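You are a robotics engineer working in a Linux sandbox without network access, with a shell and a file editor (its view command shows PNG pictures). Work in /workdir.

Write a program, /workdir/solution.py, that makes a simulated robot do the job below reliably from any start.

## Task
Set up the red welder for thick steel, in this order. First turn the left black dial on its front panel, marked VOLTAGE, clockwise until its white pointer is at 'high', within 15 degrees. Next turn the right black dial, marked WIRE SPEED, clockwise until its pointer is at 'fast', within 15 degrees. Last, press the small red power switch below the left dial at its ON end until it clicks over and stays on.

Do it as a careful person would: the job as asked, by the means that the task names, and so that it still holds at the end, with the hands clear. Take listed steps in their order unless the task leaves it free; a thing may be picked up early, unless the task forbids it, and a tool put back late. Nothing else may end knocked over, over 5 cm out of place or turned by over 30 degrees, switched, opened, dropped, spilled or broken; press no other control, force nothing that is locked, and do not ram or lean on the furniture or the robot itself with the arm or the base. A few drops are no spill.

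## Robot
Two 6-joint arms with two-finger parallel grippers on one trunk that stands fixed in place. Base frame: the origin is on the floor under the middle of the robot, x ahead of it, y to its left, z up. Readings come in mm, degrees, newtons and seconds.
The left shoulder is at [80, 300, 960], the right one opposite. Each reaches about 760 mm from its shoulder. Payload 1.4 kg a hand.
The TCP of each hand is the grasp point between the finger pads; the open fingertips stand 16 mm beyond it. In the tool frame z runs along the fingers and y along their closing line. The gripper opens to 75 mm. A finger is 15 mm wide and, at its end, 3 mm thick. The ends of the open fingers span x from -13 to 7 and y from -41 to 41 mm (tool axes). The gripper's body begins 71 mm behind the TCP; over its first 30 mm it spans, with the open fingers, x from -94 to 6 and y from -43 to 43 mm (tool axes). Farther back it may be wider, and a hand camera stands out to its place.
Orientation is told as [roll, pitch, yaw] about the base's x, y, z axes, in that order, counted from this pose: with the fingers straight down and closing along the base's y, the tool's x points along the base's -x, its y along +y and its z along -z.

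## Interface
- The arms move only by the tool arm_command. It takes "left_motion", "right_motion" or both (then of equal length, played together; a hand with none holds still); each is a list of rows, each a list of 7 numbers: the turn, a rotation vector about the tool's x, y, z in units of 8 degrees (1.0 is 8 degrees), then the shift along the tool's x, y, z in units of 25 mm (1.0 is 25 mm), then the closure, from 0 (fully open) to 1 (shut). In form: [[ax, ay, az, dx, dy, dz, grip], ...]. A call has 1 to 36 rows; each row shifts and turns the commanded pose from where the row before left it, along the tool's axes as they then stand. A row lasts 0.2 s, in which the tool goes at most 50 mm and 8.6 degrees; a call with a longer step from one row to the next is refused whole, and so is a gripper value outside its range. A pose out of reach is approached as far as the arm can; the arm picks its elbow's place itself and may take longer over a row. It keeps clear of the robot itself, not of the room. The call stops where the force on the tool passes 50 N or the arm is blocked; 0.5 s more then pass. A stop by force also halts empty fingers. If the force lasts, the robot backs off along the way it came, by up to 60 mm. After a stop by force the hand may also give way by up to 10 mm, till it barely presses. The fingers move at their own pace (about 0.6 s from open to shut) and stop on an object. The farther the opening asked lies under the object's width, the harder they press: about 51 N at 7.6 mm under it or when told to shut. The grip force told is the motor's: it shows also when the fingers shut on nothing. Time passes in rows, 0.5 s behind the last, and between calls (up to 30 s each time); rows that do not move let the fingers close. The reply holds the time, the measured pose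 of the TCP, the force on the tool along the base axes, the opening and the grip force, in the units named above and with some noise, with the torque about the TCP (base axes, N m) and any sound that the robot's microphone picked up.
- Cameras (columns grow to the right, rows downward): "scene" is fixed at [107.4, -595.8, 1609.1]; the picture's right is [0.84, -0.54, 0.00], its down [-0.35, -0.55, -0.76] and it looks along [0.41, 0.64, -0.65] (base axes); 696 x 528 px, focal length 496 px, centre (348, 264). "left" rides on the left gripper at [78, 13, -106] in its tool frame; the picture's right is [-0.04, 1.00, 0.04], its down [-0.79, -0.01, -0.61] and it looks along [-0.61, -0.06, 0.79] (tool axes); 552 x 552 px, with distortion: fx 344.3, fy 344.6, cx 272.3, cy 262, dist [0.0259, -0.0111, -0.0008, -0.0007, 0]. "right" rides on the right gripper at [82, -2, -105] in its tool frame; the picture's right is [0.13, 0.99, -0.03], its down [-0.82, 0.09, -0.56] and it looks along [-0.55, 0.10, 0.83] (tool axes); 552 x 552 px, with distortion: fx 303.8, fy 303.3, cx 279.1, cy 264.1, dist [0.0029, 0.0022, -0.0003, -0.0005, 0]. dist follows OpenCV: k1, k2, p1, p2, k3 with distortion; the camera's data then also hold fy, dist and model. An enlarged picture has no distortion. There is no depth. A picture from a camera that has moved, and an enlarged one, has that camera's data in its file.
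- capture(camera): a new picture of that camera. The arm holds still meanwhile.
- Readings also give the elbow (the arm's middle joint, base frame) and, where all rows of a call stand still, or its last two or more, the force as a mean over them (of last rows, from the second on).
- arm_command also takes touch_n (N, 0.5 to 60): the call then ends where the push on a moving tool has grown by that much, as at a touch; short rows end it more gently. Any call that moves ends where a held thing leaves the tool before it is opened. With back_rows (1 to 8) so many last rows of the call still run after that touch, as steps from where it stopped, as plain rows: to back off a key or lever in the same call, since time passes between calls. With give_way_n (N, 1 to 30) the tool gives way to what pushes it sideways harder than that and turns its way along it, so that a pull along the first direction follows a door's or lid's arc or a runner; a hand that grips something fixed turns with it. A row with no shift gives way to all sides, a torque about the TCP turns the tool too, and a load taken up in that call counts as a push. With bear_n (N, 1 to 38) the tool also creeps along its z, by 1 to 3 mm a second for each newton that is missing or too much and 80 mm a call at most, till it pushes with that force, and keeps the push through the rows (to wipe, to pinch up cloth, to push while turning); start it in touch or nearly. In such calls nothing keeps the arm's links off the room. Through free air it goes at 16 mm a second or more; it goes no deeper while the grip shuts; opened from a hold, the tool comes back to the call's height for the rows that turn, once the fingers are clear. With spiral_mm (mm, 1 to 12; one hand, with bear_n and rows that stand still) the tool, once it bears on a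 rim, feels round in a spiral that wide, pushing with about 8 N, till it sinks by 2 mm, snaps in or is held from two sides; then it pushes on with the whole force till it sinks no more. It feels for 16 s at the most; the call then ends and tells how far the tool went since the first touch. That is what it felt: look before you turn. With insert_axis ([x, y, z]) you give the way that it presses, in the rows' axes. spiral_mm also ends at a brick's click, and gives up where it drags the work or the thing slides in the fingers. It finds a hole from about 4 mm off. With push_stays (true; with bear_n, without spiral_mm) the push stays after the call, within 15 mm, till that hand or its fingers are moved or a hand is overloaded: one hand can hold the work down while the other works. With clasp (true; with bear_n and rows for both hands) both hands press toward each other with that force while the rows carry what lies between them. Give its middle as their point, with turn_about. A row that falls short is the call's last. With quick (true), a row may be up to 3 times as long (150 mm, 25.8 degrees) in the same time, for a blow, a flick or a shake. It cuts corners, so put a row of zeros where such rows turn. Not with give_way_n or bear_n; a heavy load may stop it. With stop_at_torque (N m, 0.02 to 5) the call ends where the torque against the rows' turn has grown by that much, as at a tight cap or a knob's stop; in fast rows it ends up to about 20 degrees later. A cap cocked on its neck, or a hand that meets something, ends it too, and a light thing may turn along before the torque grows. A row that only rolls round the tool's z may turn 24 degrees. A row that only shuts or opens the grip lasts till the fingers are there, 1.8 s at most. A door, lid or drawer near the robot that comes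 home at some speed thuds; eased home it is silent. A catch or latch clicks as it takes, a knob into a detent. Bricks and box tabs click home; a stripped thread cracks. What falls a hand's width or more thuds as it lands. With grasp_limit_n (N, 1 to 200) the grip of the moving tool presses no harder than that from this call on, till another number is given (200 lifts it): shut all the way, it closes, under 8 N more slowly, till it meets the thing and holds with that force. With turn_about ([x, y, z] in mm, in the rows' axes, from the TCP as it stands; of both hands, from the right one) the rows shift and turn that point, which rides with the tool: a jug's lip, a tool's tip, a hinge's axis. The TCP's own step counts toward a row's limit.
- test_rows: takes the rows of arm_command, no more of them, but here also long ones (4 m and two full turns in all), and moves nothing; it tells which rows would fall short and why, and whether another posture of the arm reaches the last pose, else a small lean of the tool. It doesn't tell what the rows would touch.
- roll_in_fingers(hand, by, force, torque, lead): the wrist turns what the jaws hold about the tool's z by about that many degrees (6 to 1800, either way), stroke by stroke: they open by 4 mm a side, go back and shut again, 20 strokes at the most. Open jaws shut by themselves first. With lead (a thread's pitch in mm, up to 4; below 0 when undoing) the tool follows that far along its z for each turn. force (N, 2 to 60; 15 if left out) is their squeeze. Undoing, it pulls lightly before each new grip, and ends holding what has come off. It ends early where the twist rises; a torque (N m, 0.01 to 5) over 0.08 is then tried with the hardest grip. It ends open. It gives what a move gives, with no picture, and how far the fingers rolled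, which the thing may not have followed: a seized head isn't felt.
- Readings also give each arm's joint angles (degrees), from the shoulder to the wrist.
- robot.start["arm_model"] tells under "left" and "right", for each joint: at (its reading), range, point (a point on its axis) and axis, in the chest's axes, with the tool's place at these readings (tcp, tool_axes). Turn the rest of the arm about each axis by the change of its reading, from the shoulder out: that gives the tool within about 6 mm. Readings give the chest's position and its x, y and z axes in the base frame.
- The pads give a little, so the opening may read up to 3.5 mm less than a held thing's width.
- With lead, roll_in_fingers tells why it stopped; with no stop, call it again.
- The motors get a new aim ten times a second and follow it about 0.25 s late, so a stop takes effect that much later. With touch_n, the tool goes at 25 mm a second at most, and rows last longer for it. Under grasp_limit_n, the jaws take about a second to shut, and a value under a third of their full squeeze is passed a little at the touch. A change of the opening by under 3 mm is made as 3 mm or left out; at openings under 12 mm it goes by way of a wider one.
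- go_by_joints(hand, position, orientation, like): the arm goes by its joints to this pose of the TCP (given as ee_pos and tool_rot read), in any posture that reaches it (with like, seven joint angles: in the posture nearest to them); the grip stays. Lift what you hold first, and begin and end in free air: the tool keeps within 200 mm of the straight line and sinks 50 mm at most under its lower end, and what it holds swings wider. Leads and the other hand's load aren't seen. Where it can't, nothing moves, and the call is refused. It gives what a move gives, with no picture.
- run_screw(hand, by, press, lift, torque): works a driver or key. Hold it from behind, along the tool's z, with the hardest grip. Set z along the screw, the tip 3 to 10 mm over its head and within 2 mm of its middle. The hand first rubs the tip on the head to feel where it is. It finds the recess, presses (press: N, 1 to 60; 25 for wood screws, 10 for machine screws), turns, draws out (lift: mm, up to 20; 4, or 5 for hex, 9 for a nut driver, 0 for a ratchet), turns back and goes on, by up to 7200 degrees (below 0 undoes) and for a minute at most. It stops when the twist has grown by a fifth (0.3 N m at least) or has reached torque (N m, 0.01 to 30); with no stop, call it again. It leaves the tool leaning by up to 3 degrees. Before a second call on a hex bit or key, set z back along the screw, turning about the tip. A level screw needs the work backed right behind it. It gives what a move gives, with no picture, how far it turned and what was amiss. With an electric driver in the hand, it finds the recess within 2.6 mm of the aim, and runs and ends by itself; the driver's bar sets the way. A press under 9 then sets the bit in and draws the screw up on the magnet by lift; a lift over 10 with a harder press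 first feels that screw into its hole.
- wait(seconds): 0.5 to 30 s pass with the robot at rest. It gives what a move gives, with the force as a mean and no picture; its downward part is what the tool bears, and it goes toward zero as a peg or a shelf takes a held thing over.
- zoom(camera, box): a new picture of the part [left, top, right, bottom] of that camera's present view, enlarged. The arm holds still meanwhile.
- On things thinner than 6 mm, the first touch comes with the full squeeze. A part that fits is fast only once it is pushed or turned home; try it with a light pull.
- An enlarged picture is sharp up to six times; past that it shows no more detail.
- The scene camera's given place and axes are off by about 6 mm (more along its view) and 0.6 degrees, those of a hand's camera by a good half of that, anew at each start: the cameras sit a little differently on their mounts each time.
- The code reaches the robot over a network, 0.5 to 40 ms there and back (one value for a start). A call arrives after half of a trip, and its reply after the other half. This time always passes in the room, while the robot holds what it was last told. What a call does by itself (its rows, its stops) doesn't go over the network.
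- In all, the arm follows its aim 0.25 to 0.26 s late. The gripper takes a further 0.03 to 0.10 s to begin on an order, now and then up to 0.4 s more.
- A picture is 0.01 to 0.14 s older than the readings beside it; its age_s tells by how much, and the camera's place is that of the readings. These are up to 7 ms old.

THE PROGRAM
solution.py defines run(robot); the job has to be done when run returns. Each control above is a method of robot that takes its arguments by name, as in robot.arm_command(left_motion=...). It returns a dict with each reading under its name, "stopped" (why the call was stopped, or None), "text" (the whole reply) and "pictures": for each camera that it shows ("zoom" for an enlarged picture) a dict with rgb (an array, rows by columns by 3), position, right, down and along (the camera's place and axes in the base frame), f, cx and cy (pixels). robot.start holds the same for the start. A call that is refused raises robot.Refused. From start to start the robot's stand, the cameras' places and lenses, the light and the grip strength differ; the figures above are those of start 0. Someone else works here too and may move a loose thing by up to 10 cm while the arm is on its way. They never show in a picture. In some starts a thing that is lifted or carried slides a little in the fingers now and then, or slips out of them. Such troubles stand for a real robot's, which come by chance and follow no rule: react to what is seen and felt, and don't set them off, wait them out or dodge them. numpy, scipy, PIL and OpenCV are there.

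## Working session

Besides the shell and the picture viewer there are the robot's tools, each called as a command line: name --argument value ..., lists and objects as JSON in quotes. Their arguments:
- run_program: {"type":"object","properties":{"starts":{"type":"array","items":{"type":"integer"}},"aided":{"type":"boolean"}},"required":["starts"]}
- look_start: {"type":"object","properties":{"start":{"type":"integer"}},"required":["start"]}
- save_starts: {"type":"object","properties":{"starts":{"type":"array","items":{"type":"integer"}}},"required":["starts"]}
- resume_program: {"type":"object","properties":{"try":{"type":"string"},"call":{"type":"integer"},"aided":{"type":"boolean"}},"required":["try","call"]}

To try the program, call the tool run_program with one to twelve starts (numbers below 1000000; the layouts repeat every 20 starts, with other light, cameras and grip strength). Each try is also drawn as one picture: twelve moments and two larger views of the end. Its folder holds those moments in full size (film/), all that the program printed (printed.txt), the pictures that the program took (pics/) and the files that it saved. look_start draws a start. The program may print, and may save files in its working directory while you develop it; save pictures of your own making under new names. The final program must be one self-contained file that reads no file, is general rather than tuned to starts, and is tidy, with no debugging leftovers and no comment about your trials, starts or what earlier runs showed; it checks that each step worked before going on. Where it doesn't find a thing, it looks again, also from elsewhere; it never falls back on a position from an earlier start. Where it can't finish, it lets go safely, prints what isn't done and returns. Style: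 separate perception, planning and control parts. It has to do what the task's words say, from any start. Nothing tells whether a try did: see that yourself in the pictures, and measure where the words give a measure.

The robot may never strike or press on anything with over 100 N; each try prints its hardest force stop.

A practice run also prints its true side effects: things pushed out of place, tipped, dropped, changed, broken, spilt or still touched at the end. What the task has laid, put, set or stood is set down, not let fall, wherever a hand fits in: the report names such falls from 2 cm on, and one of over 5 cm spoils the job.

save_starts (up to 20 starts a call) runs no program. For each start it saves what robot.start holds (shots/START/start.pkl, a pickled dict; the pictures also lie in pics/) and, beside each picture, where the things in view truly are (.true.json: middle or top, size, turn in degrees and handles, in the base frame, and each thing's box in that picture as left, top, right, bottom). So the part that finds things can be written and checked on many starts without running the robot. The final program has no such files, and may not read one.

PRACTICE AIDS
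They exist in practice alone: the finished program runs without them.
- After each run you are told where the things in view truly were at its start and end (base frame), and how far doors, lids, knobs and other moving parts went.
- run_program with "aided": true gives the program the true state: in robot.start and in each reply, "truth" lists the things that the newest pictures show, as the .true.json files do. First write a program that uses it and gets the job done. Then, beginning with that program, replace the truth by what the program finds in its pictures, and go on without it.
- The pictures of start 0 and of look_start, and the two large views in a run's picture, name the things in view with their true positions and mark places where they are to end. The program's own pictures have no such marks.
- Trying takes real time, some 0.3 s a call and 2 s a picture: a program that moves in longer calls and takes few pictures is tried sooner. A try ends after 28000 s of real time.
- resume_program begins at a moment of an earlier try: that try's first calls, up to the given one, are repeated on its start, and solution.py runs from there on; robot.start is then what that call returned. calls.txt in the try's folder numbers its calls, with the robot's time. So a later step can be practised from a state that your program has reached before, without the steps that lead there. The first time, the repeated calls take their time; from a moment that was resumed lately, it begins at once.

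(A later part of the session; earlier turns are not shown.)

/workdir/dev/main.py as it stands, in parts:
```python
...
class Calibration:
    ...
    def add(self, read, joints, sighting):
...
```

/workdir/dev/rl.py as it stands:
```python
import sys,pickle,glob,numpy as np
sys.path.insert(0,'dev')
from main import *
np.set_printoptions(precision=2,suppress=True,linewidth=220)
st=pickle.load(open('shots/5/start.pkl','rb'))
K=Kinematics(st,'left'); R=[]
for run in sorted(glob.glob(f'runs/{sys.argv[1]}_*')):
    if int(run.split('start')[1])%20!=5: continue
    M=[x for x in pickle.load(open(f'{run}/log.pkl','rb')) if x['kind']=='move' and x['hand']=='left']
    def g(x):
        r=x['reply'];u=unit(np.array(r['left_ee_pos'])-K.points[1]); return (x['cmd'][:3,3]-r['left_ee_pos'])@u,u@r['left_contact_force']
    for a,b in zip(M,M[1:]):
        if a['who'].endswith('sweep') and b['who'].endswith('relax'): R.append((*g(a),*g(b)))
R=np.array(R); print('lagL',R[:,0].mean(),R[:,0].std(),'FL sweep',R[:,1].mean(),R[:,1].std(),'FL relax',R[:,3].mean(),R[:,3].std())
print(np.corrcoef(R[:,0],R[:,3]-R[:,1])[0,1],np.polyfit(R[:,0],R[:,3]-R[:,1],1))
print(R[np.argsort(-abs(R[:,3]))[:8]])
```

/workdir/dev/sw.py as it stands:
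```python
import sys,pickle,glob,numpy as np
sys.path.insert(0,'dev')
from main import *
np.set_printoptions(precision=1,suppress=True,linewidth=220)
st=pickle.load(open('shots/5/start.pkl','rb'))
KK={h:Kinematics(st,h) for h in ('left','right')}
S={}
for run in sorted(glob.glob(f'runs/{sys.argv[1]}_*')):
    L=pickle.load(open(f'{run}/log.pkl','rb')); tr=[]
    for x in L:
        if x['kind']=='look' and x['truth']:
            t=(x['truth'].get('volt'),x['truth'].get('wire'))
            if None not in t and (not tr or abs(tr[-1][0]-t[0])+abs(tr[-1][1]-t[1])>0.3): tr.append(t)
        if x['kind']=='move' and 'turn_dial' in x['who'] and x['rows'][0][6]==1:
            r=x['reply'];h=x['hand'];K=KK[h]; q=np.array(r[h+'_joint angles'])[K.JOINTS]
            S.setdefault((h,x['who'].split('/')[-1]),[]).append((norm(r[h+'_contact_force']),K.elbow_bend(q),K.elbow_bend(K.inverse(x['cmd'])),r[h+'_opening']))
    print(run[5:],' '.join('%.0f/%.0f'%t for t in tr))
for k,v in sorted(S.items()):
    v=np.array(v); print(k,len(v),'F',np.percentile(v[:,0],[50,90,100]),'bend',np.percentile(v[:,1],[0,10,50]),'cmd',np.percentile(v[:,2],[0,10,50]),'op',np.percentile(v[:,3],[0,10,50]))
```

run_program --starts '[85,125,185,205,8,11,14,0]' --aided true

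```text
start 85: the program ran to its end; ended at 208 s after 133 calls; force stops 0; side effects: none; picture: runs/028_start85/film.png
truly, at the start (base frame, mm): voltage dial middle [756.0, 15.0, 1191.0], turned to -30.0 degrees (shut -90.0, open 90.0); wire speed dial middle [757.0, -102.0, 1191.0], turned to 40.0 degrees (shut -120.0, open 120.0); welder power switch middle [764.0, 20.0, 1090.0], turned to -12.0 degrees (shut -12.0, open 12.0); vice screw bar middle [396.0, -278.0, 980.0], turned to -0.0 degrees (shut 0.0, open 200.0); vice jaw middle [475.0, -278.0, 1006.0], slid to -0.0 (shut 0.0, open 85.0); earth lead middle [473.0, 139.0, 726.0]; magnetic earth clamp middle [652.0, 258.0, 967.0], turned -90.0 degrees
truly, at the end (base frame, mm): voltage dial middle [756.0, 15.0, 1191.0], turned to 90.0 degrees (shut -90.0, open 90.0); wire speed dial middle [757.0, -102.0, 1191.0], turned to 114.6 degrees (shut -120.0, open 120.0); welder power switch middle [764.0, 20.0, 1091.0], turned to 12.0 degrees (shut -12.0, open 12.0); vice screw bar middle [396.0, -278.0, 980.0], turned to -0.0 degrees (shut 0.0, open 200.0); vice jaw middle [475.0, -278.0, 1006.0], slid to -0.0 (shut 0.0, open 85.0); magnetic earth clamp middle [652.0, 258.0, 967.0], turned -90.0 degrees
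truly, parts that move: voltage dial turns from -90 (shut) to 90 (open) degrees: -30 at the start, -30.1 to 90 on the way, 90 at the end; wire speed dial turns from -120 (shut) to 120 (open) degrees: 40 at the start, 40 to 114.6 on the way, 114.6 at the end; welder power switch turns from -12 (shut) to 12 (open) degrees: -12 at the start, -12 to 12 on the way, 12 at the end; vice screw bar turns from 0 (shut) to 200 (open) degrees: -0 at the start, -0 to -0 on the way, -0 at the end; vice jaw slides from 0 (shut) to 85 (open) mm: -0 at the start, -0 to -0 on the way, -0 at the end; wire spool door turns from 0 (shut) to 90 (open) degrees: 0 at the start, 0 to 0 on the way, 0 at the end; gas valve turns from 0 (shut) to 180 (open) degrees: 0 at the start, 0 to 0 on the way, 0 at the end; flow gauge needle turns from -120 (shut) to 120 (open) degrees: -120 at the start, -120 to -120 on the way, -120 at the end
Done: VOLTAGE to 'high'
Done: WIRE SPEED to 'fast'
Done: power switch on

start 125: the program ran to its end; ended at 210 s after 133 calls; force stops 0; side effects: none; picture: runs/028_start125/film.png
truly, at the start (base frame, mm): voltage dial middle [756.0, 15.0, 1191.0], turned to -30.0 degrees (shut -90.0, open 90.0); wire speed dial middle [757.0, -102.0, 1191.0], turned to 40.0 degrees (shut -120.0, open 120.0); welder power switch middle [764.0, 20.0, 1090.0], turned to -12.0 degrees (shut -12.0, open 12.0); vice screw bar middle [396.0, -278.0, 980.0], turned to -0.0 degrees (shut 0.0, open 200.0); vice jaw middle [475.0, -278.0, 1006.0], slid to -0.0 (shut 0.0, open 85.0); earth lead middle [473.0, 139.0, 726.0]; magnetic earth clamp middle [652.0, 258.0, 967.0], turned -90.0 degrees
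truly, at the end (base frame, mm): voltage dial middle [756.0, 15.0, 1191.0], turned to 90.0 degrees (shut -90.0, open 90.0); wire speed dial middle [757.0, -102.0, 1191.0], turned to 115.2 degrees (shut -120.0, open 120.0); welder power switch middle [764.0, 20.0, 1091.0], turned to 12.0 degrees (shut -12.0, open 12.0); vice screw bar middle [396.0, -278.0, 980.0], turned to -0.0 degrees (shut 0.0, open 200.0); vice jaw middle [475.0, -278.0, 1006.0], slid to -0.0 (shut 0.0, open 85.0); magnetic earth clamp middle [652.0, 258.0, 967.0], turned -90.0 degrees
truly, parts that move: voltage dial turns from -90 (shut) to 90 (open) degrees: -30 at the start, -30 to 90 on the way, 90 at the end; wire speed dial turns from -120 (shut) to 120 (open) degrees: 40 at the start, 40 to 115.2 on the way, 115.2 at the end; welder power switch turns from -12 (shut) to 12 (open) degrees: -12 at the start, -12 to 12 on the way, 12 at the end; vice screw bar turns from 0 (shut) to 200 (open) degrees: -0 at the start, -0 to -0 on the way, -0 at the end; vice jaw slides from 0 (shut) to 85 (open) mm: -0 at the start, -0 to -0 on the way, -0 at the end; wire spool door turns from 0 (shut) to 90 (open) degrees: 0 at the start, 0 to 0 on the way, 0 at the end; gas valve turns from 0 (shut) to 180 (open) degrees: 0 at the start, 0 to 0 on the way, 0 at the end; flow gauge needle turns from -120 (shut) to 120 (open) degrees: -120 at the start, -120 to -120 on the way, -120 at the end
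Done: VOLTAGE to 'high'
Done: WIRE SPEED to 'fast'
Done: power switch on

start 185: the program ran to its end; ended at 212 s after 135 calls; force stops 0; side effects: none; picture: runs/028_start185/film.png
truly, at the start (base frame, mm): voltage dial middle [756.0, 15.0, 1191.0], turned to -30.0 degrees (shut -90.0, open 90.0); wire speed dial middle [757.0, -102.0, 1191.0], turned to 40.0 degrees (shut -120.0, open 120.0); welder power switch middle [764.0, 20.0, 1090.0], turned to -12.0 degrees (shut -12.0, open 12.0); vice screw bar middle [396.0, -278.0, 980.0], turned to -0.0 degrees (shut 0.0, open 200.0); vice jaw middle [475.0, -278.0, 1006.0], slid to -0.0 (shut 0.0, open 85.0); earth lead middle [473.0, 139.0, 726.0]; magnetic earth clamp middle [652.0, 258.0, 967.0], turned -90.0 degrees
truly, at the end (base frame, mm): voltage dial middle [756.0, 15.0, 1191.0], turned to 90.0 degrees (shut -90.0, open 90.0); wire speed dial middle [757.0, -102.0, 1191.0], turned to 114.8 degrees (shut -120.0, open 120.0); welder power switch middle [764.0, 20.0, 1091.0], turned to 12.0 degrees (shut -12.0, open 12.0); vice jaw middle [475.0, -278.0, 1006.0], slid to -0.0 (shut 0.0, open 85.0); magnetic earth clamp middle [652.0, 258.0, 967.0], turned -90.0 degrees
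truly, parts that move: voltage dial turns from -90 (shut) to 90 (open) degrees: -30 at the start, -30.9 to 90 on the way, 90 at the end; wire speed dial turns from -120 (shut) to 120 (open) degrees: 40 at the start, 40 to 114.9 on the way, 114.8 at the end; welder power switch turns from -12 (shut) to 12 (open) degrees: -12 at the start, -12 to 12 on the way, 12 at the end; vice screw bar turns from 0 (shut) to 200 (open) degrees: -0 at the start, -0 to -0 on the way, -0 at the end; vice jaw slides from 0 (shut) to 85 (open) mm: -0 at the start, -0 to -0 on the way, -0 at the end; wire spool door turns from 0 (shut) to 90 (open) degrees: 0 at the start, 0 to 0 on the way, 0 at the end; gas valve turns from 0 (shut) to 180 (open) degrees: 0 at the start, 0 to 0 on the way, 0 at the end; flow gauge needle turns from -120 (shut) to 120 (open) degrees: -120 at the start, -120 to -120 on the way, -120 at the end
Done: VOLTAGE to 'high'
Done: WIRE SPEED to 'fast'
Done: power switch on

start 205: the program ran to its end; ended at 191 s after 121 calls; force stops 0; side effects: none; picture: runs/028_start205/film.png
truly, at the start (base frame, mm): voltage dial middle [756.0, 15.0, 1191.0], turned to -30.0 degrees (shut -90.0, open 90.0); wire speed dial middle [757.0, -102.0, 1191.0], turned to 40.0 degrees (shut -120.0, open 120.0); welder power switch middle [764.0, 20.0, 1090.0], turned to -12.0 degrees (shut -12.0, open 12.0); vice screw bar middle [396.0, -278.0, 980.0], turned to -0.0 degrees (shut 0.0, open 200.0); vice jaw middle [475.0, -278.0, 1006.0], slid to -0.0 (shut 0.0, open 85.0); earth lead middle [473.0, 139.0, 726.0]; magnetic earth clamp middle [652.0, 258.0, 967.0], turned -90.0 degrees
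truly, at the end (base frame, mm): voltage dial middle [756.0, 15.0, 1191.0], turned to 90.0 degrees (shut -90.0, open 90.0); wire speed dial middle [757.0, -102.0, 1191.0], turned to 115.7 degrees (shut -120.0, open 120.0); welder power switch middle [764.0, 20.0, 1091.0], turned to 12.0 degrees (shut -12.0, open 12.0); vice screw bar middle [396.0, -278.0, 980.0], turned to -0.0 degrees (shut 0.0, open 200.0); vice jaw middle [475.0, -278.0, 1006.0], slid to -0.0 (shut 0.0, open 85.0); magnetic earth clamp middle [652.0, 258.0, 967.0], turned -90.0 degrees
truly, parts that move: voltage dial turns from -90 (shut) to 90 (open) degrees: -30 at the start, -31.1 to 90 on the way, 90 at the end; wire speed dial turns from -120 (shut) to 120 (open) degrees: 40 at the start, 40 to 115.9 on the way, 115.7 at the end; welder power switch turns from -12 (shut) to 12 (open) degrees: -12 at the start, -12 to 12 on the way, 12 at the end; vice screw bar turns from 0 (shut) to 200 (open) degrees: -0 at the start, -0 to -0 on the way, -0 at the end; vice jaw slides from 0 (shut) to 85 (open) mm: -0 at the start, -0 to -0 on the way, -0 at the end; wire spool door turns from 0 (shut) to 90 (open) degrees: 0 at the start, 0 to 0 on the way, 0 at the end; gas valve turns from 0 (shut) to 180 (open) degrees: 0 at the start, 0 to 0 on the way, 0 at the end; flow gauge needle turns from -120 (shut) to 120 (open) degrees: -120 at the start, -120 to -120 on the way, -120 at the end
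Done: VOLTAGE to 'high'
Done: WIRE SPEED to 'fast'
Done: power switch on

start 8: the program ran to its end; ended at 176 s after 99 calls; force stops 0; side effects: none; picture: runs/028_start8/film.png
truly, at the start (base frame, mm): voltage dial middle [733.0, 70.0, 1189.0], turned to -30.0 degrees (shut -90.0, open 90.0); wire speed dial middle [742.0, -47.0, 1189.0], turned to 40.0 degrees (shut -120.0, open 120.0); welder power switch middle [740.0, 76.0, 1088.0], turned to -12.0 degrees (shut -12.0, open 12.0); vice screw bar middle [393.0, -248.0, 978.0], turned to 0.0 degrees (shut 0.0, open 200.0); vice jaw middle [472.0, -242.0, 1004.0], slid to 0.0 (shut 0.0, open 85.0); earth lead middle [441.0, 174.0, 724.0]; magnetic earth clamp middle [612.0, 305.0, 965.0], turned -86.0 degrees; short steel tube middle [694.0, 495.0, 993.0], turned -122.0 degrees
truly, at the end (base frame, mm): voltage dial middle [733.0, 70.0, 1189.0], turned to 90.0 degrees (shut -90.0, open 90.0); wire speed dial middle [742.0, -47.0, 1189.0], turned to 114.7 degrees (shut -120.0, open 120.0); welder power switch middle [740.0, 76.0, 1089.0], turned to 12.0 degrees (shut -12.0, open 12.0); vice jaw middle [472.0, -242.0, 1004.0], slid to 0.0 (shut 0.0, open 85.0); magnetic earth clamp middle [612.0, 305.0, 965.0], turned -86.0 degrees
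truly, parts that move: voltage dial turns from -90 (shut) to 90 (open) degrees: -30 at the start, -30 to 90 on the way, 90 at the end; wire speed dial turns from -120 (shut) to 120 (open) degrees: 40 at the start, 40 to 114.7 on the way, 114.7 at the end; welder power switch turns from -12 (shut) to 12 (open) degrees: -12 at the start, -12 to 12 on the way, 12 at the end; vice screw bar turns from 0 (shut) to 200 (open) degrees: 0 at the start, 0 to 0 on the way, 0 at the end; vice jaw slides from 0 (shut) to 85 (open) mm: 0 at the start, 0 to 0 on the way, 0 at the end; wire spool door turns from 0 (shut) to 90 (open) degrees: 0 at the start, 0 to 0 on the way, 0 at the end; gas valve turns from 0 (shut) to 180 (open) degrees: 0 at the start, 0 to 0 on the way, 0 at the end; flow gauge needle turns from -120 (shut) to 120 (open) degrees: -120 at the start, -120 to -120 on the way, -120 at the end
Done: VOLTAGE to 'high'
Done: WIRE SPEED to 'fast'
Done: power switch on

start 11: the program ran to its end; ended at 174 s after 98 calls; force stops 0; side effects: none; picture: runs/028_start11/film.png
truly, at the start (base frame, mm): voltage dial middle [736.0, 26.0, 1157.0], turned to -30.0 degrees (shut -90.0, open 90.0); wire speed dial middle [737.0, -87.0, 1157.0], turned to 40.0 degrees (shut -120.0, open 120.0); welder power switch middle [743.0, 31.0, 1058.0], turned to -12.0 degrees (shut -12.0, open 12.0); vice screw bar middle [387.0, -260.0, 952.0], turned to 0.0 degrees (shut 0.0, open 200.0); vice jaw middle [464.0, -259.0, 977.0], slid to 0.0 (shut 0.0, open 82.0); magnetic earth clamp middle [634.0, 261.0, 939.0], turned -90.0 degrees; earth lead middle [461.0, 145.0, 706.0]; rusty coil spring middle [686.0, -270.0, 1065.0], turned -81.0 degrees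; short steel tube middle [771.0, 380.0, 967.0], turned -99.0 degrees; wood varnish tin middle [820.0, 196.0, 965.0], turned -71.0 degrees
truly, at the end (base frame, mm): voltage dial middle [736.0, 26.0, 1157.0], turned to 90.0 degrees (shut -90.0, open 90.0); wire speed dial middle [737.0, -87.0, 1157.0], turned to 114.0 degrees (shut -120.0, open 120.0); welder power switch middle [743.0, 31.0, 1060.0], turned to 12.0 degrees (shut -12.0, open 12.0); vice screw bar middle [387.0, -260.0, 952.0], turned to 0.0 degrees (shut 0.0, open 200.0); vice jaw middle [464.0, -259.0, 977.0], slid to 0.0 (shut 0.0, open 82.0); rusty coil spring middle [686.0, -270.0, 1065.0], turned -81.0 degrees; magnetic earth clamp middle [634.0, 261.0, 939.0], turned -90.0 degrees
truly, parts that move: voltage dial turns from -90 (shut) to 90 (open) degrees: -30 at the start, -30 to 90 on the way, 90 at the end; wire speed dial turns from -120 (shut) to 120 (open) degrees: 40 at the start, 40 to 114.1 on the way, 114 at the end; welder power switch turns from -12 (shut) to 12 (open) degrees: -12 at the start, -12 to 12 on the way, 12 at the end; vice screw bar turns from 0 (shut) to 200 (open) degrees: 0 at the start, 0 to 0 on the way, 0 at the end; vice jaw slides from 0 (shut) to 82 (open) mm: 0 at the start, 0 to 0 on the way, 0 at the end; wire spool door turns from 0 (shut) to 90 (open) degrees: 0 at the start, 0 to 0 on the way, 0 at the end; gas valve turns from 0 (shut) to 180 (open) degrees: 0 at the start, 0 to 0 on the way, 0 at the end; flow gauge needle turns from -120 (shut) to 120 (open) degrees: -120 at the start, -120 to -120 on the way, -120 at the end
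Done: VOLTAGE to 'high'
Done: WIRE SPEED to 'fast'
Done: power switch on

start 14: the program ran to its end; ended at 128 s after 71 calls; force stops 0; side effects: none; picture: runs/028_start14/film.png
truly, at the start (base frame, mm): voltage dial middle [640.0, 73.0, 1038.0], turned to -30.0 degrees (shut -90.0, open 90.0); wire speed dial middle [652.0, -28.0, 1038.0], turned to 40.0 degrees (shut -120.0, open 120.0); welder power switch middle [646.0, 79.0, 949.0], turned to -12.0 degrees (shut -12.0, open 12.0); vice screw bar middle [354.0, -218.0, 853.0], turned to 0.0 degrees (shut 0.0, open 200.0); magnetic earth clamp middle [525.0, 275.0, 841.0], turned -83.0 degrees; vice jaw middle [423.0, -210.0, 875.0], slid to 0.0 (shut 0.0, open 74.0); short steel tube middle [617.0, 401.0, 866.0], turned -44.0 degrees; earth lead middle [379.0, 153.0, 630.0]; short steel tube middle [644.0, 486.0, 866.0], turned -94.0 degrees; steel practice plate middle [612.0, 573.0, 813.0], turned -60.0 degrees; paint tin middle [665.0, -161.0, 883.0], turned 41.0 degrees; sanding block middle [751.0, 442.0, 824.0], turned 18.0 degrees; lid middle [665.0, -161.0, 958.0], turned 41.0 degrees
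truly, at the end (base frame, mm): voltage dial middle [640.0, 73.0, 1038.0], turned to 89.3 degrees (shut -90.0, open 90.0); wire speed dial middle [652.0, -28.0, 1038.0], turned to 114.3 degrees (shut -120.0, open 120.0); welder power switch middle [646.0, 79.0, 950.0], turned to 12.0 degrees (shut -12.0, open 12.0); vice jaw middle [423.0, -210.0, 875.0], slid to 0.0 (shut 0.0, open 74.0); vice screw bar middle [354.0, -218.0, 853.0], turned to 0.0 degrees (shut 0.0, open 200.0)
truly, parts that move: voltage dial turns from -90 (shut) to 90 (open) degrees: -30 at the start, -30.2 to 89.3 on the way, 89.3 at the end; wire speed dial turns from -120 (shut) to 120 (open) degrees: 40 at the start, 40 to 114.3 on the way, 114.3 at the end; welder power switch turns from -12 (shut) to 12 (open) degrees: -12 at the start, -12 to 12 on the way, 12 at the end; vice screw bar turns from 0 (shut) to 200 (open) degrees: 0 at the start, 0 to 0 on the way, 0 at the end; vice jaw slides from 0 (shut) to 74 (open) mm: 0 at the start, 0 to 0 on the way, 0 at the end; wire spool door turns from 0 (shut) to 90 (open) degrees: 0 at the start, 0 to 0 on the way, 0 at the end; gas valve turns from 0 (shut) to 180 (open) degrees: 0 at the start, 0 to 0 on the way, 0 at the end; degreaser spray bottle trigger turns from 0 (shut) to 20 (open) degrees: -0 at the start, -0 to -0 on the way, -0 at the end
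Done: VOLTAGE to 'high'
Done: WIRE SPEED to 'fast'
Done: power switch on

start 0: the program ran to its end; ended at 158 s after 83 calls; force stops 0; side effects: none; picture: runs/028_start0/film.png
truly, at the start (base frame, mm): voltage dial middle [698.0, 70.0, 1094.0], turned to -30.0 degrees (shut -90.0, open 90.0); wire speed dial middle [711.0, -36.0, 1094.0], turned to 40.0 degrees (shut -120.0, open 120.0); welder power switch middle [704.0, 75.0, 1002.0], turned to -12.0 degrees (shut -12.0, open 12.0); vice screw bar middle [400.0, -234.0, 901.0], turned to 0.0 degrees (shut 0.0, open 200.0); vice jaw middle [472.0, -225.0, 925.0], slid to 0.0 (shut 0.0, open 78.0); magnetic earth clamp middle [578.0, 280.0, 889.0], turned -83.0 degrees; earth lead middle [427.0, 153.0, 669.0]; short steel tube middle [646.0, 458.0, 915.0], turned -131.0 degrees; short steel tube middle [726.0, 513.0, 915.0], turned -94.0 degrees; white spirit bottle middle [678.0, -171.0, 975.0], turned -20.0 degrees; steel practice plate middle [654.0, 602.0, 859.0], turned -81.0 degrees; sanding block middle [799.0, 381.0, 871.0], turned 26.0 degrees; lid middle [678.0, -171.0, 1085.0], turned -20.0 degrees
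truly, at the end (base frame, mm): voltage dial middle [698.0, 70.0, 1094.0], turned to 89.9 degrees (shut -90.0, open 90.0); wire speed dial middle [711.0, -36.0, 1094.0], turned to 114.5 degrees (shut -120.0, open 120.0); welder power switch middle [704.0, 75.0, 1003.0], turned to 11.9 degrees (shut -12.0, open 12.0); vice screw bar middle [400.0, -234.0, 901.0], turned to 0.0 degrees (shut 0.0, open 200.0); vice jaw middle [472.0, -225.0, 925.0], slid to 0.0 (shut 0.0, open 78.0); lid middle [678.0, -171.0, 1085.0], turned -20.0 degrees
truly, parts that move: voltage dial turns from -90 (shut) to 90 (open) degrees: -30 at the start, -30 to 89.9 on the way, 89.9 at the end; wire speed dial turns from -120 (shut) to 120 (open) degrees: 40 at the start, 40 to 114.5 on the way, 114.5 at the end; welder power switch turns from -12 (shut) to 12 (open) degrees: -12 at the start, -12 to 11.9 on the way, 11.9 at the end; vice screw bar turns from 0 (shut) to 200 (open) degrees: 0 at the start, 0 to 0 on the way, 0 at the end; vice jaw slides from 0 (shut) to 78 (open) mm: 0 at the start, 0 to 0 on the way, 0 at the end; wire spool door turns from 0 (shut) to 90 (open) degrees: 0 at the start, 0 to 0 on the way, 0 at the end; gas valve turns from 0 (shut) to 180 (open) degrees: 0 at the start, 0 to 0 on the way, 0 at the end
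Done: VOLTAGE to 'high'
Done: WIRE SPEED to 'fast'
Done: power switch on
```

```bash
cd /workdir && python3 dev/summ.py 028 | cut -c1-190; python3 dev/sw.py 028; python3 dev/rl.py 028 | head -2; cp dev/main.py dev/main_v7.py; sed -n '/^# Control/,/^class Job/p' dev/main.py | sed -n 1,150p; python3 - <<'EOF'
import ast,re
s=open('/workdir/dev/main.py').read(); t=ast.parse(s)
names=set()
for n in ast.walk(t):
    if isinstance(n,(ast.FunctionDef,ast.ClassDef)): names.add(n.name)
    if isinstance(n,ast.Name) and isinstance(n.ctx,ast.Store): names.add(n.id)
    if isinstance(n,ast.alias): names.add(n.asname or n.name)
print('unused:',[n for n in names if len(re.findall(r'\b'+re.escape(n)+r'\b',s))<2])
print(re.findall(r'open\(|pickle|truth',s), len(s.splitlines()))
EOF
```

```text
028_start0 grips l36 r37 | approaches 3 | looks 22 failed 1 | Fmax 19@31 sweep | ptr err -0.8..1.9 | pushes 4 [-60.   85.7 -13.8] ['-13.0', '-10.6', '-7.5'] True
028_start8 grips l40 l39 r40 | approaches 4 | looks 24 failed 3 | Fmax 17@38 slide | ptr err -0.6..1.9 | pushes 8 [-58.6  83.4  -9.2] ['-10.3', '-9.6', '-8.1'] True
028_start11 grips l39 l38 r39 | approaches 4 | looks 25 failed 3 | Fmax 15@73 sweep | ptr err -0.4..2.6 | pushes 5 [-58.6  84.8 -11.4] ['-10.9', '-8.2', '-11.5'] True
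028_start14 grips l35 l35 | approaches 3 | looks 15 failed 0 | Fmax 16@65 nudge | ptr err -0.7..2.3 | pushes 10 [-58.   82.6  -8.9] ['-14.4', '-14.7', '-12.7'] True
028_start85 grips l40 l40 l38 l40 l40 r40 | approaches 7 | looks 30 failed 1 | Fmax 27@55 relax | ptr err -1.6..2.1 | pushes 5 [-60.3  82.9 -11. ] ['-11.3', '-8.8', '-8.2'] True
028_start125 grips l40 l40 l38 l40 l39 r40 | approaches 7 | looks 29 failed 0 | Fmax 32@77 sweep | ptr err -0.9..2.4 | pushes 8 [-59.   85.3  -7. ] ['-11.6', '-9.6', '-8.1'] True
028_start185 grips l40 l40 l38 l40 l40 r40 | approaches 7 | looks 30 failed 1 | Fmax 21@79 relax | ptr err -0.7..2.3 | pushes 7 [-60.4  84.9  -8.8] ['-14.1', '-13.8', '-10.8'] True
028_start205 grips l40 l40 l39 l39 r40 | approaches 6 | looks 27 failed 0 | Fmax 19@54 sweep | ptr err -0.9..2.2 | pushes 7 [-58.7  82.9  -9.4] ['-15.1', '-11.8', '-9.7'] True
028_start0 -30/40 90/40 90/114
028_start11 -30/40 29/40 90/40 90/114
028_start125 -30/40 0/40 23/40 45/40 67/40 90/40 90/115
028_start14 -30/40 89/40 89/114
028_start185 -30/40 0/40 22/40 44/40 66/40 90/40 90/115
028_start205 -30/40 1/40 25/40 56/40 90/40 90/116
028_start8 -30/40 29/40 90/40 90/115
028_start85 -30/40 0/40 22/40 43/40 66/40 90/40 90/115
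('left', 'relax') 26 F [ 8.2 16.9 26.9] bend [11.9 14.8 17.9] cmd [13.4 15.9 18.6] op [35.1 37.  39.5]
('left', 'set_grip') 26 F [ 5.1 10.  16.1] bend [11.6 12.2 15.8] cmd [12.  12.6 16.2] op [35.1 37.  39.5]
('left', 'sweep') 26 F [ 7.6 19.9 32.3] bend [11.4 15.  17.5] cmd [13.  14.8 17.7] op [35.1 37.  39.5]
('right', 'relax') 7 F [10.8 18.1 20.9] bend [23.7 23.8 24.4] cmd [22.7 22.9 23.9] op [37.  38.3 40.3]
('right', 'set_grip') 7 F [ 5.7  9.6 11.4] bend [25.6 26.1 27.1] cmd [25.1 25.6 26.6] op [37.  38.3 40.3]
('right', 'sweep') 7 F [ 6.2 11.9 14.9] bend [23.9 24.  24.7] cmd [23.7 24.  24.7] op [37.  38.3 40.3]
lagL -0.7936537582949524 0.5696534278084513 FL sweep 0.2664721674510398 12.958143581785164 FL relax 7.091585011514728 9.961246653693749
-0.32661088548205974 [-8.31  0.23]
# Control
# --------------------------------------------------------------------------------------------

OPEN, SHUT = 0.0, 1.0
STANDOFF = 45
ON_MARK = 5                # a pointer this near its mark counts as set
NEAR_TRUNK = 420           # a hand no farther ahead than this has free air behind it
TOUCH_LIMIT = 20           # N as read, which includes the joints' friction
PRESS_LIMIT = 38           # likewise
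TWIST_LIMIT = 1.0          # N m


class Arm:
    """Moves one hand, and keeps track of where it is against the panel."""

    def __init__(self, robot, hand):
        self.robot, self.hand = robot, hand
        self.side = 1 if hand == "left" else -1
        self.reply = robot.start
        self.command = self.read_pose()
        self.grip = OPEN
        self.kinematics = Kinematics(robot.start, hand)
        mount = inv(self.command) @ View(robot.start["pictures"][hand]).pose
        self.calibration = Calibration(self.kinematics, mount)
        self.planner = Planner(self.kinematics, self.calibration)
        self.correction = np.zeros(3)      # what the latest picture adds to the calibration
        self.surveyed = False

    def reading(self, name):
        return np.array(self.reply[f"{self.hand}_{name}"])

    def read_pose(self):
        axes = Rotation.from_euler("xyz", self.reading("tool_rot"), degrees=True).as_matrix()
        return pose(axes, self.reading("ee_pos")) @ FINGERS_DOWN

    def readings(self):
        return self.read_pose(), self.reading("joint angles")[Kinematics.JOINTS]

    def where(self):
        """The tool's true pose in the panel frame."""
        tool = self.calibration.true_pose(*self.readings())
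        return shift(self.correction) @ inv(self.calibration.panel) @ tool

    def command_for(self, target):
        return self.kinematics.forward(self.planner.joints(shift(-self.correction) @ target))

    def follow(self, path, **options):
        """Command these poses in turn; False if the arm was stopped or fell short."""
        for i in range(0, len(path), 36):
            rows = []
            for step in map(self.kinematics.within_reach, path[i:i + 36]):
                change = difference(self.command, step) / np.repeat([8, 25], 3)
                rows.append([*change.tolist(), self.grip])
                self.command = step
            self.reply = self.robot.arm_command(**{f"{self.hand}_motion": rows}, **options)
            if self.reply["stopped"] or "out of reach" in self.reply["text"]:
                self.command = self.read_pose()
                return False
        return True

    def set_grip(self, grip):
        if grip != self.grip:
            self.grip = grip
            self.follow([self.command] * 3)

    def travel(self, command):
        """Go through free air to a pose in the base frame."""
        if not self.follow(joint_path(self.kinematics, self.command, command)):
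            if self.reply["stopped"]:
                raise Trouble(f"the {self.hand} arm was stopped: {self.reply['stopped']}")

    def go(self, target):
        """Go through free air to a pose in the panel frame."""
        self.travel(self.command_for(target))

    def slide(self, target):
        """Go straight to a pose in the panel frame, making up for the arm's present lag."""
        lag = self.command @ inv(self.read_pose())
        self.follow(straight_path(self.command, lag @ self.command_for(target), 8))
        return not self.reply["stopped"]

    def offset_from(self, target):
        """How far the fingertips are beside a pose in the panel frame, and how far short."""
        offset = apply(target, FINGERTIP) - apply(self.where(), FINGERTIP)
        return norm(offset[:2]), offset[2]

    def approach(self, target, tolerance):
        """Come up to a pose in the panel frame; True if the fingertips got there.

        Every step goes forward, since the arm's lag jumps when its joints reverse.
        """
        self.go(backed_off(target, STANDOFF + 15))
        self.go(backed_off(target, STANDOFF - 5))
        self.look()
        if not all(self.slide(backed_off(target, gap)) for gap in (20, 8, 0)):
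            return False
        _, short = self.offset_from(target)
        if short > 1.5:
            self.nudge(min(short, 4))
        beside, short = self.offset_from(target)
        return beside < tolerance and short < 3

    def nudge(self, distance):
        """Move the command toward the panel."""
        return self.follow([shift(distance * self.calibration.panel[:3, 2]) @ self.command])

    def push_till_click(self, touch):
        """Press on a spot in short steps, till it clicks, resists too hard or is missed."""
        for _ in range(26):
            if not self.nudge(1.5) or "click" in (self.reply.get("heard") or ""):
                break
            force = -self.reading("contact_force") @ self.calibration.panel[:3, 2]
            if force > PRESS_LIMIT or self.offset_from(touch)[0] > 8:
                break

    def sweep(self, stroke):
        """Roll the gripped dial through the stroke without a jerk, stopping if it resists."""
        rolls = stroke.start + np.linspace(0, stroke.sweep, int(abs(stroke.sweep) / 4) + 2)
        first, *rest = (self.command_for(stroke.at(roll)) for roll in rolls)
        lag = shift(self.command[:3, 3] - first[:3, 3])
        self.follow([lag @ step for step in rest], stop_at_torque=TWIST_LIMIT)

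    def relax(self):
        """Stop twisting and pushing sideways; along its length, the arm is too stiff to trim."""
        here = self.read_pose()
        along = unit(here[:3, 3] - self.kinematics.points[1])
        kept = along * (along @ (self.command - here)[:3, 3])
        self.follow(straight_path(self.command, shift(kept) @ here, 8))

    def rise(self):
        """Lift the hand from where it hangs, feeling for things that stick out above it."""
        def creep(goal):
            return self.follow(straight_path(self.command, goal, 20), touch_n=TOUCH_LIMIT)

        self.set_grip(SHUT)                            # the hand is slimmer that way
        above = pose_above(self.kinematics, self.command)
        if self.command[0, 3] < NEAR_TRUNK:
            creep(shift(-40 * X) @ self.command)
        for sidestep in (35, -70, 105, None):
            if creep(above):
                break
            if sidestep is None:
                raise Trouble(f"the {self.hand} hand cannot be lifted")
            creep(shift([0, self.side * sidestep, -15]) @ self.command)
        self.grip = OPEN
        self.travel(parking_pose(self.side))

    def withdraw(self):
        """Draw the fingers straight back until they are clear of the controls."""
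        here = self.where()
unused: ['run']
[] 897
```

```bash
cd /workdir && cp dev/main.py solution.py && python3 -c "import solution; print([ (700000+1021*k) for k in range(20)])" && md5sum solution.py
```

```text
[700000, 701021, 702042, 703063, 704084, 705105, 706126, 707147, 708168, 709189, 710210, 711231, 712252, 713273, 714294, 715315, 716336, 717357, 718378, 719399]
f48372068a7104061a457ff5aa228a62  solution.py
```

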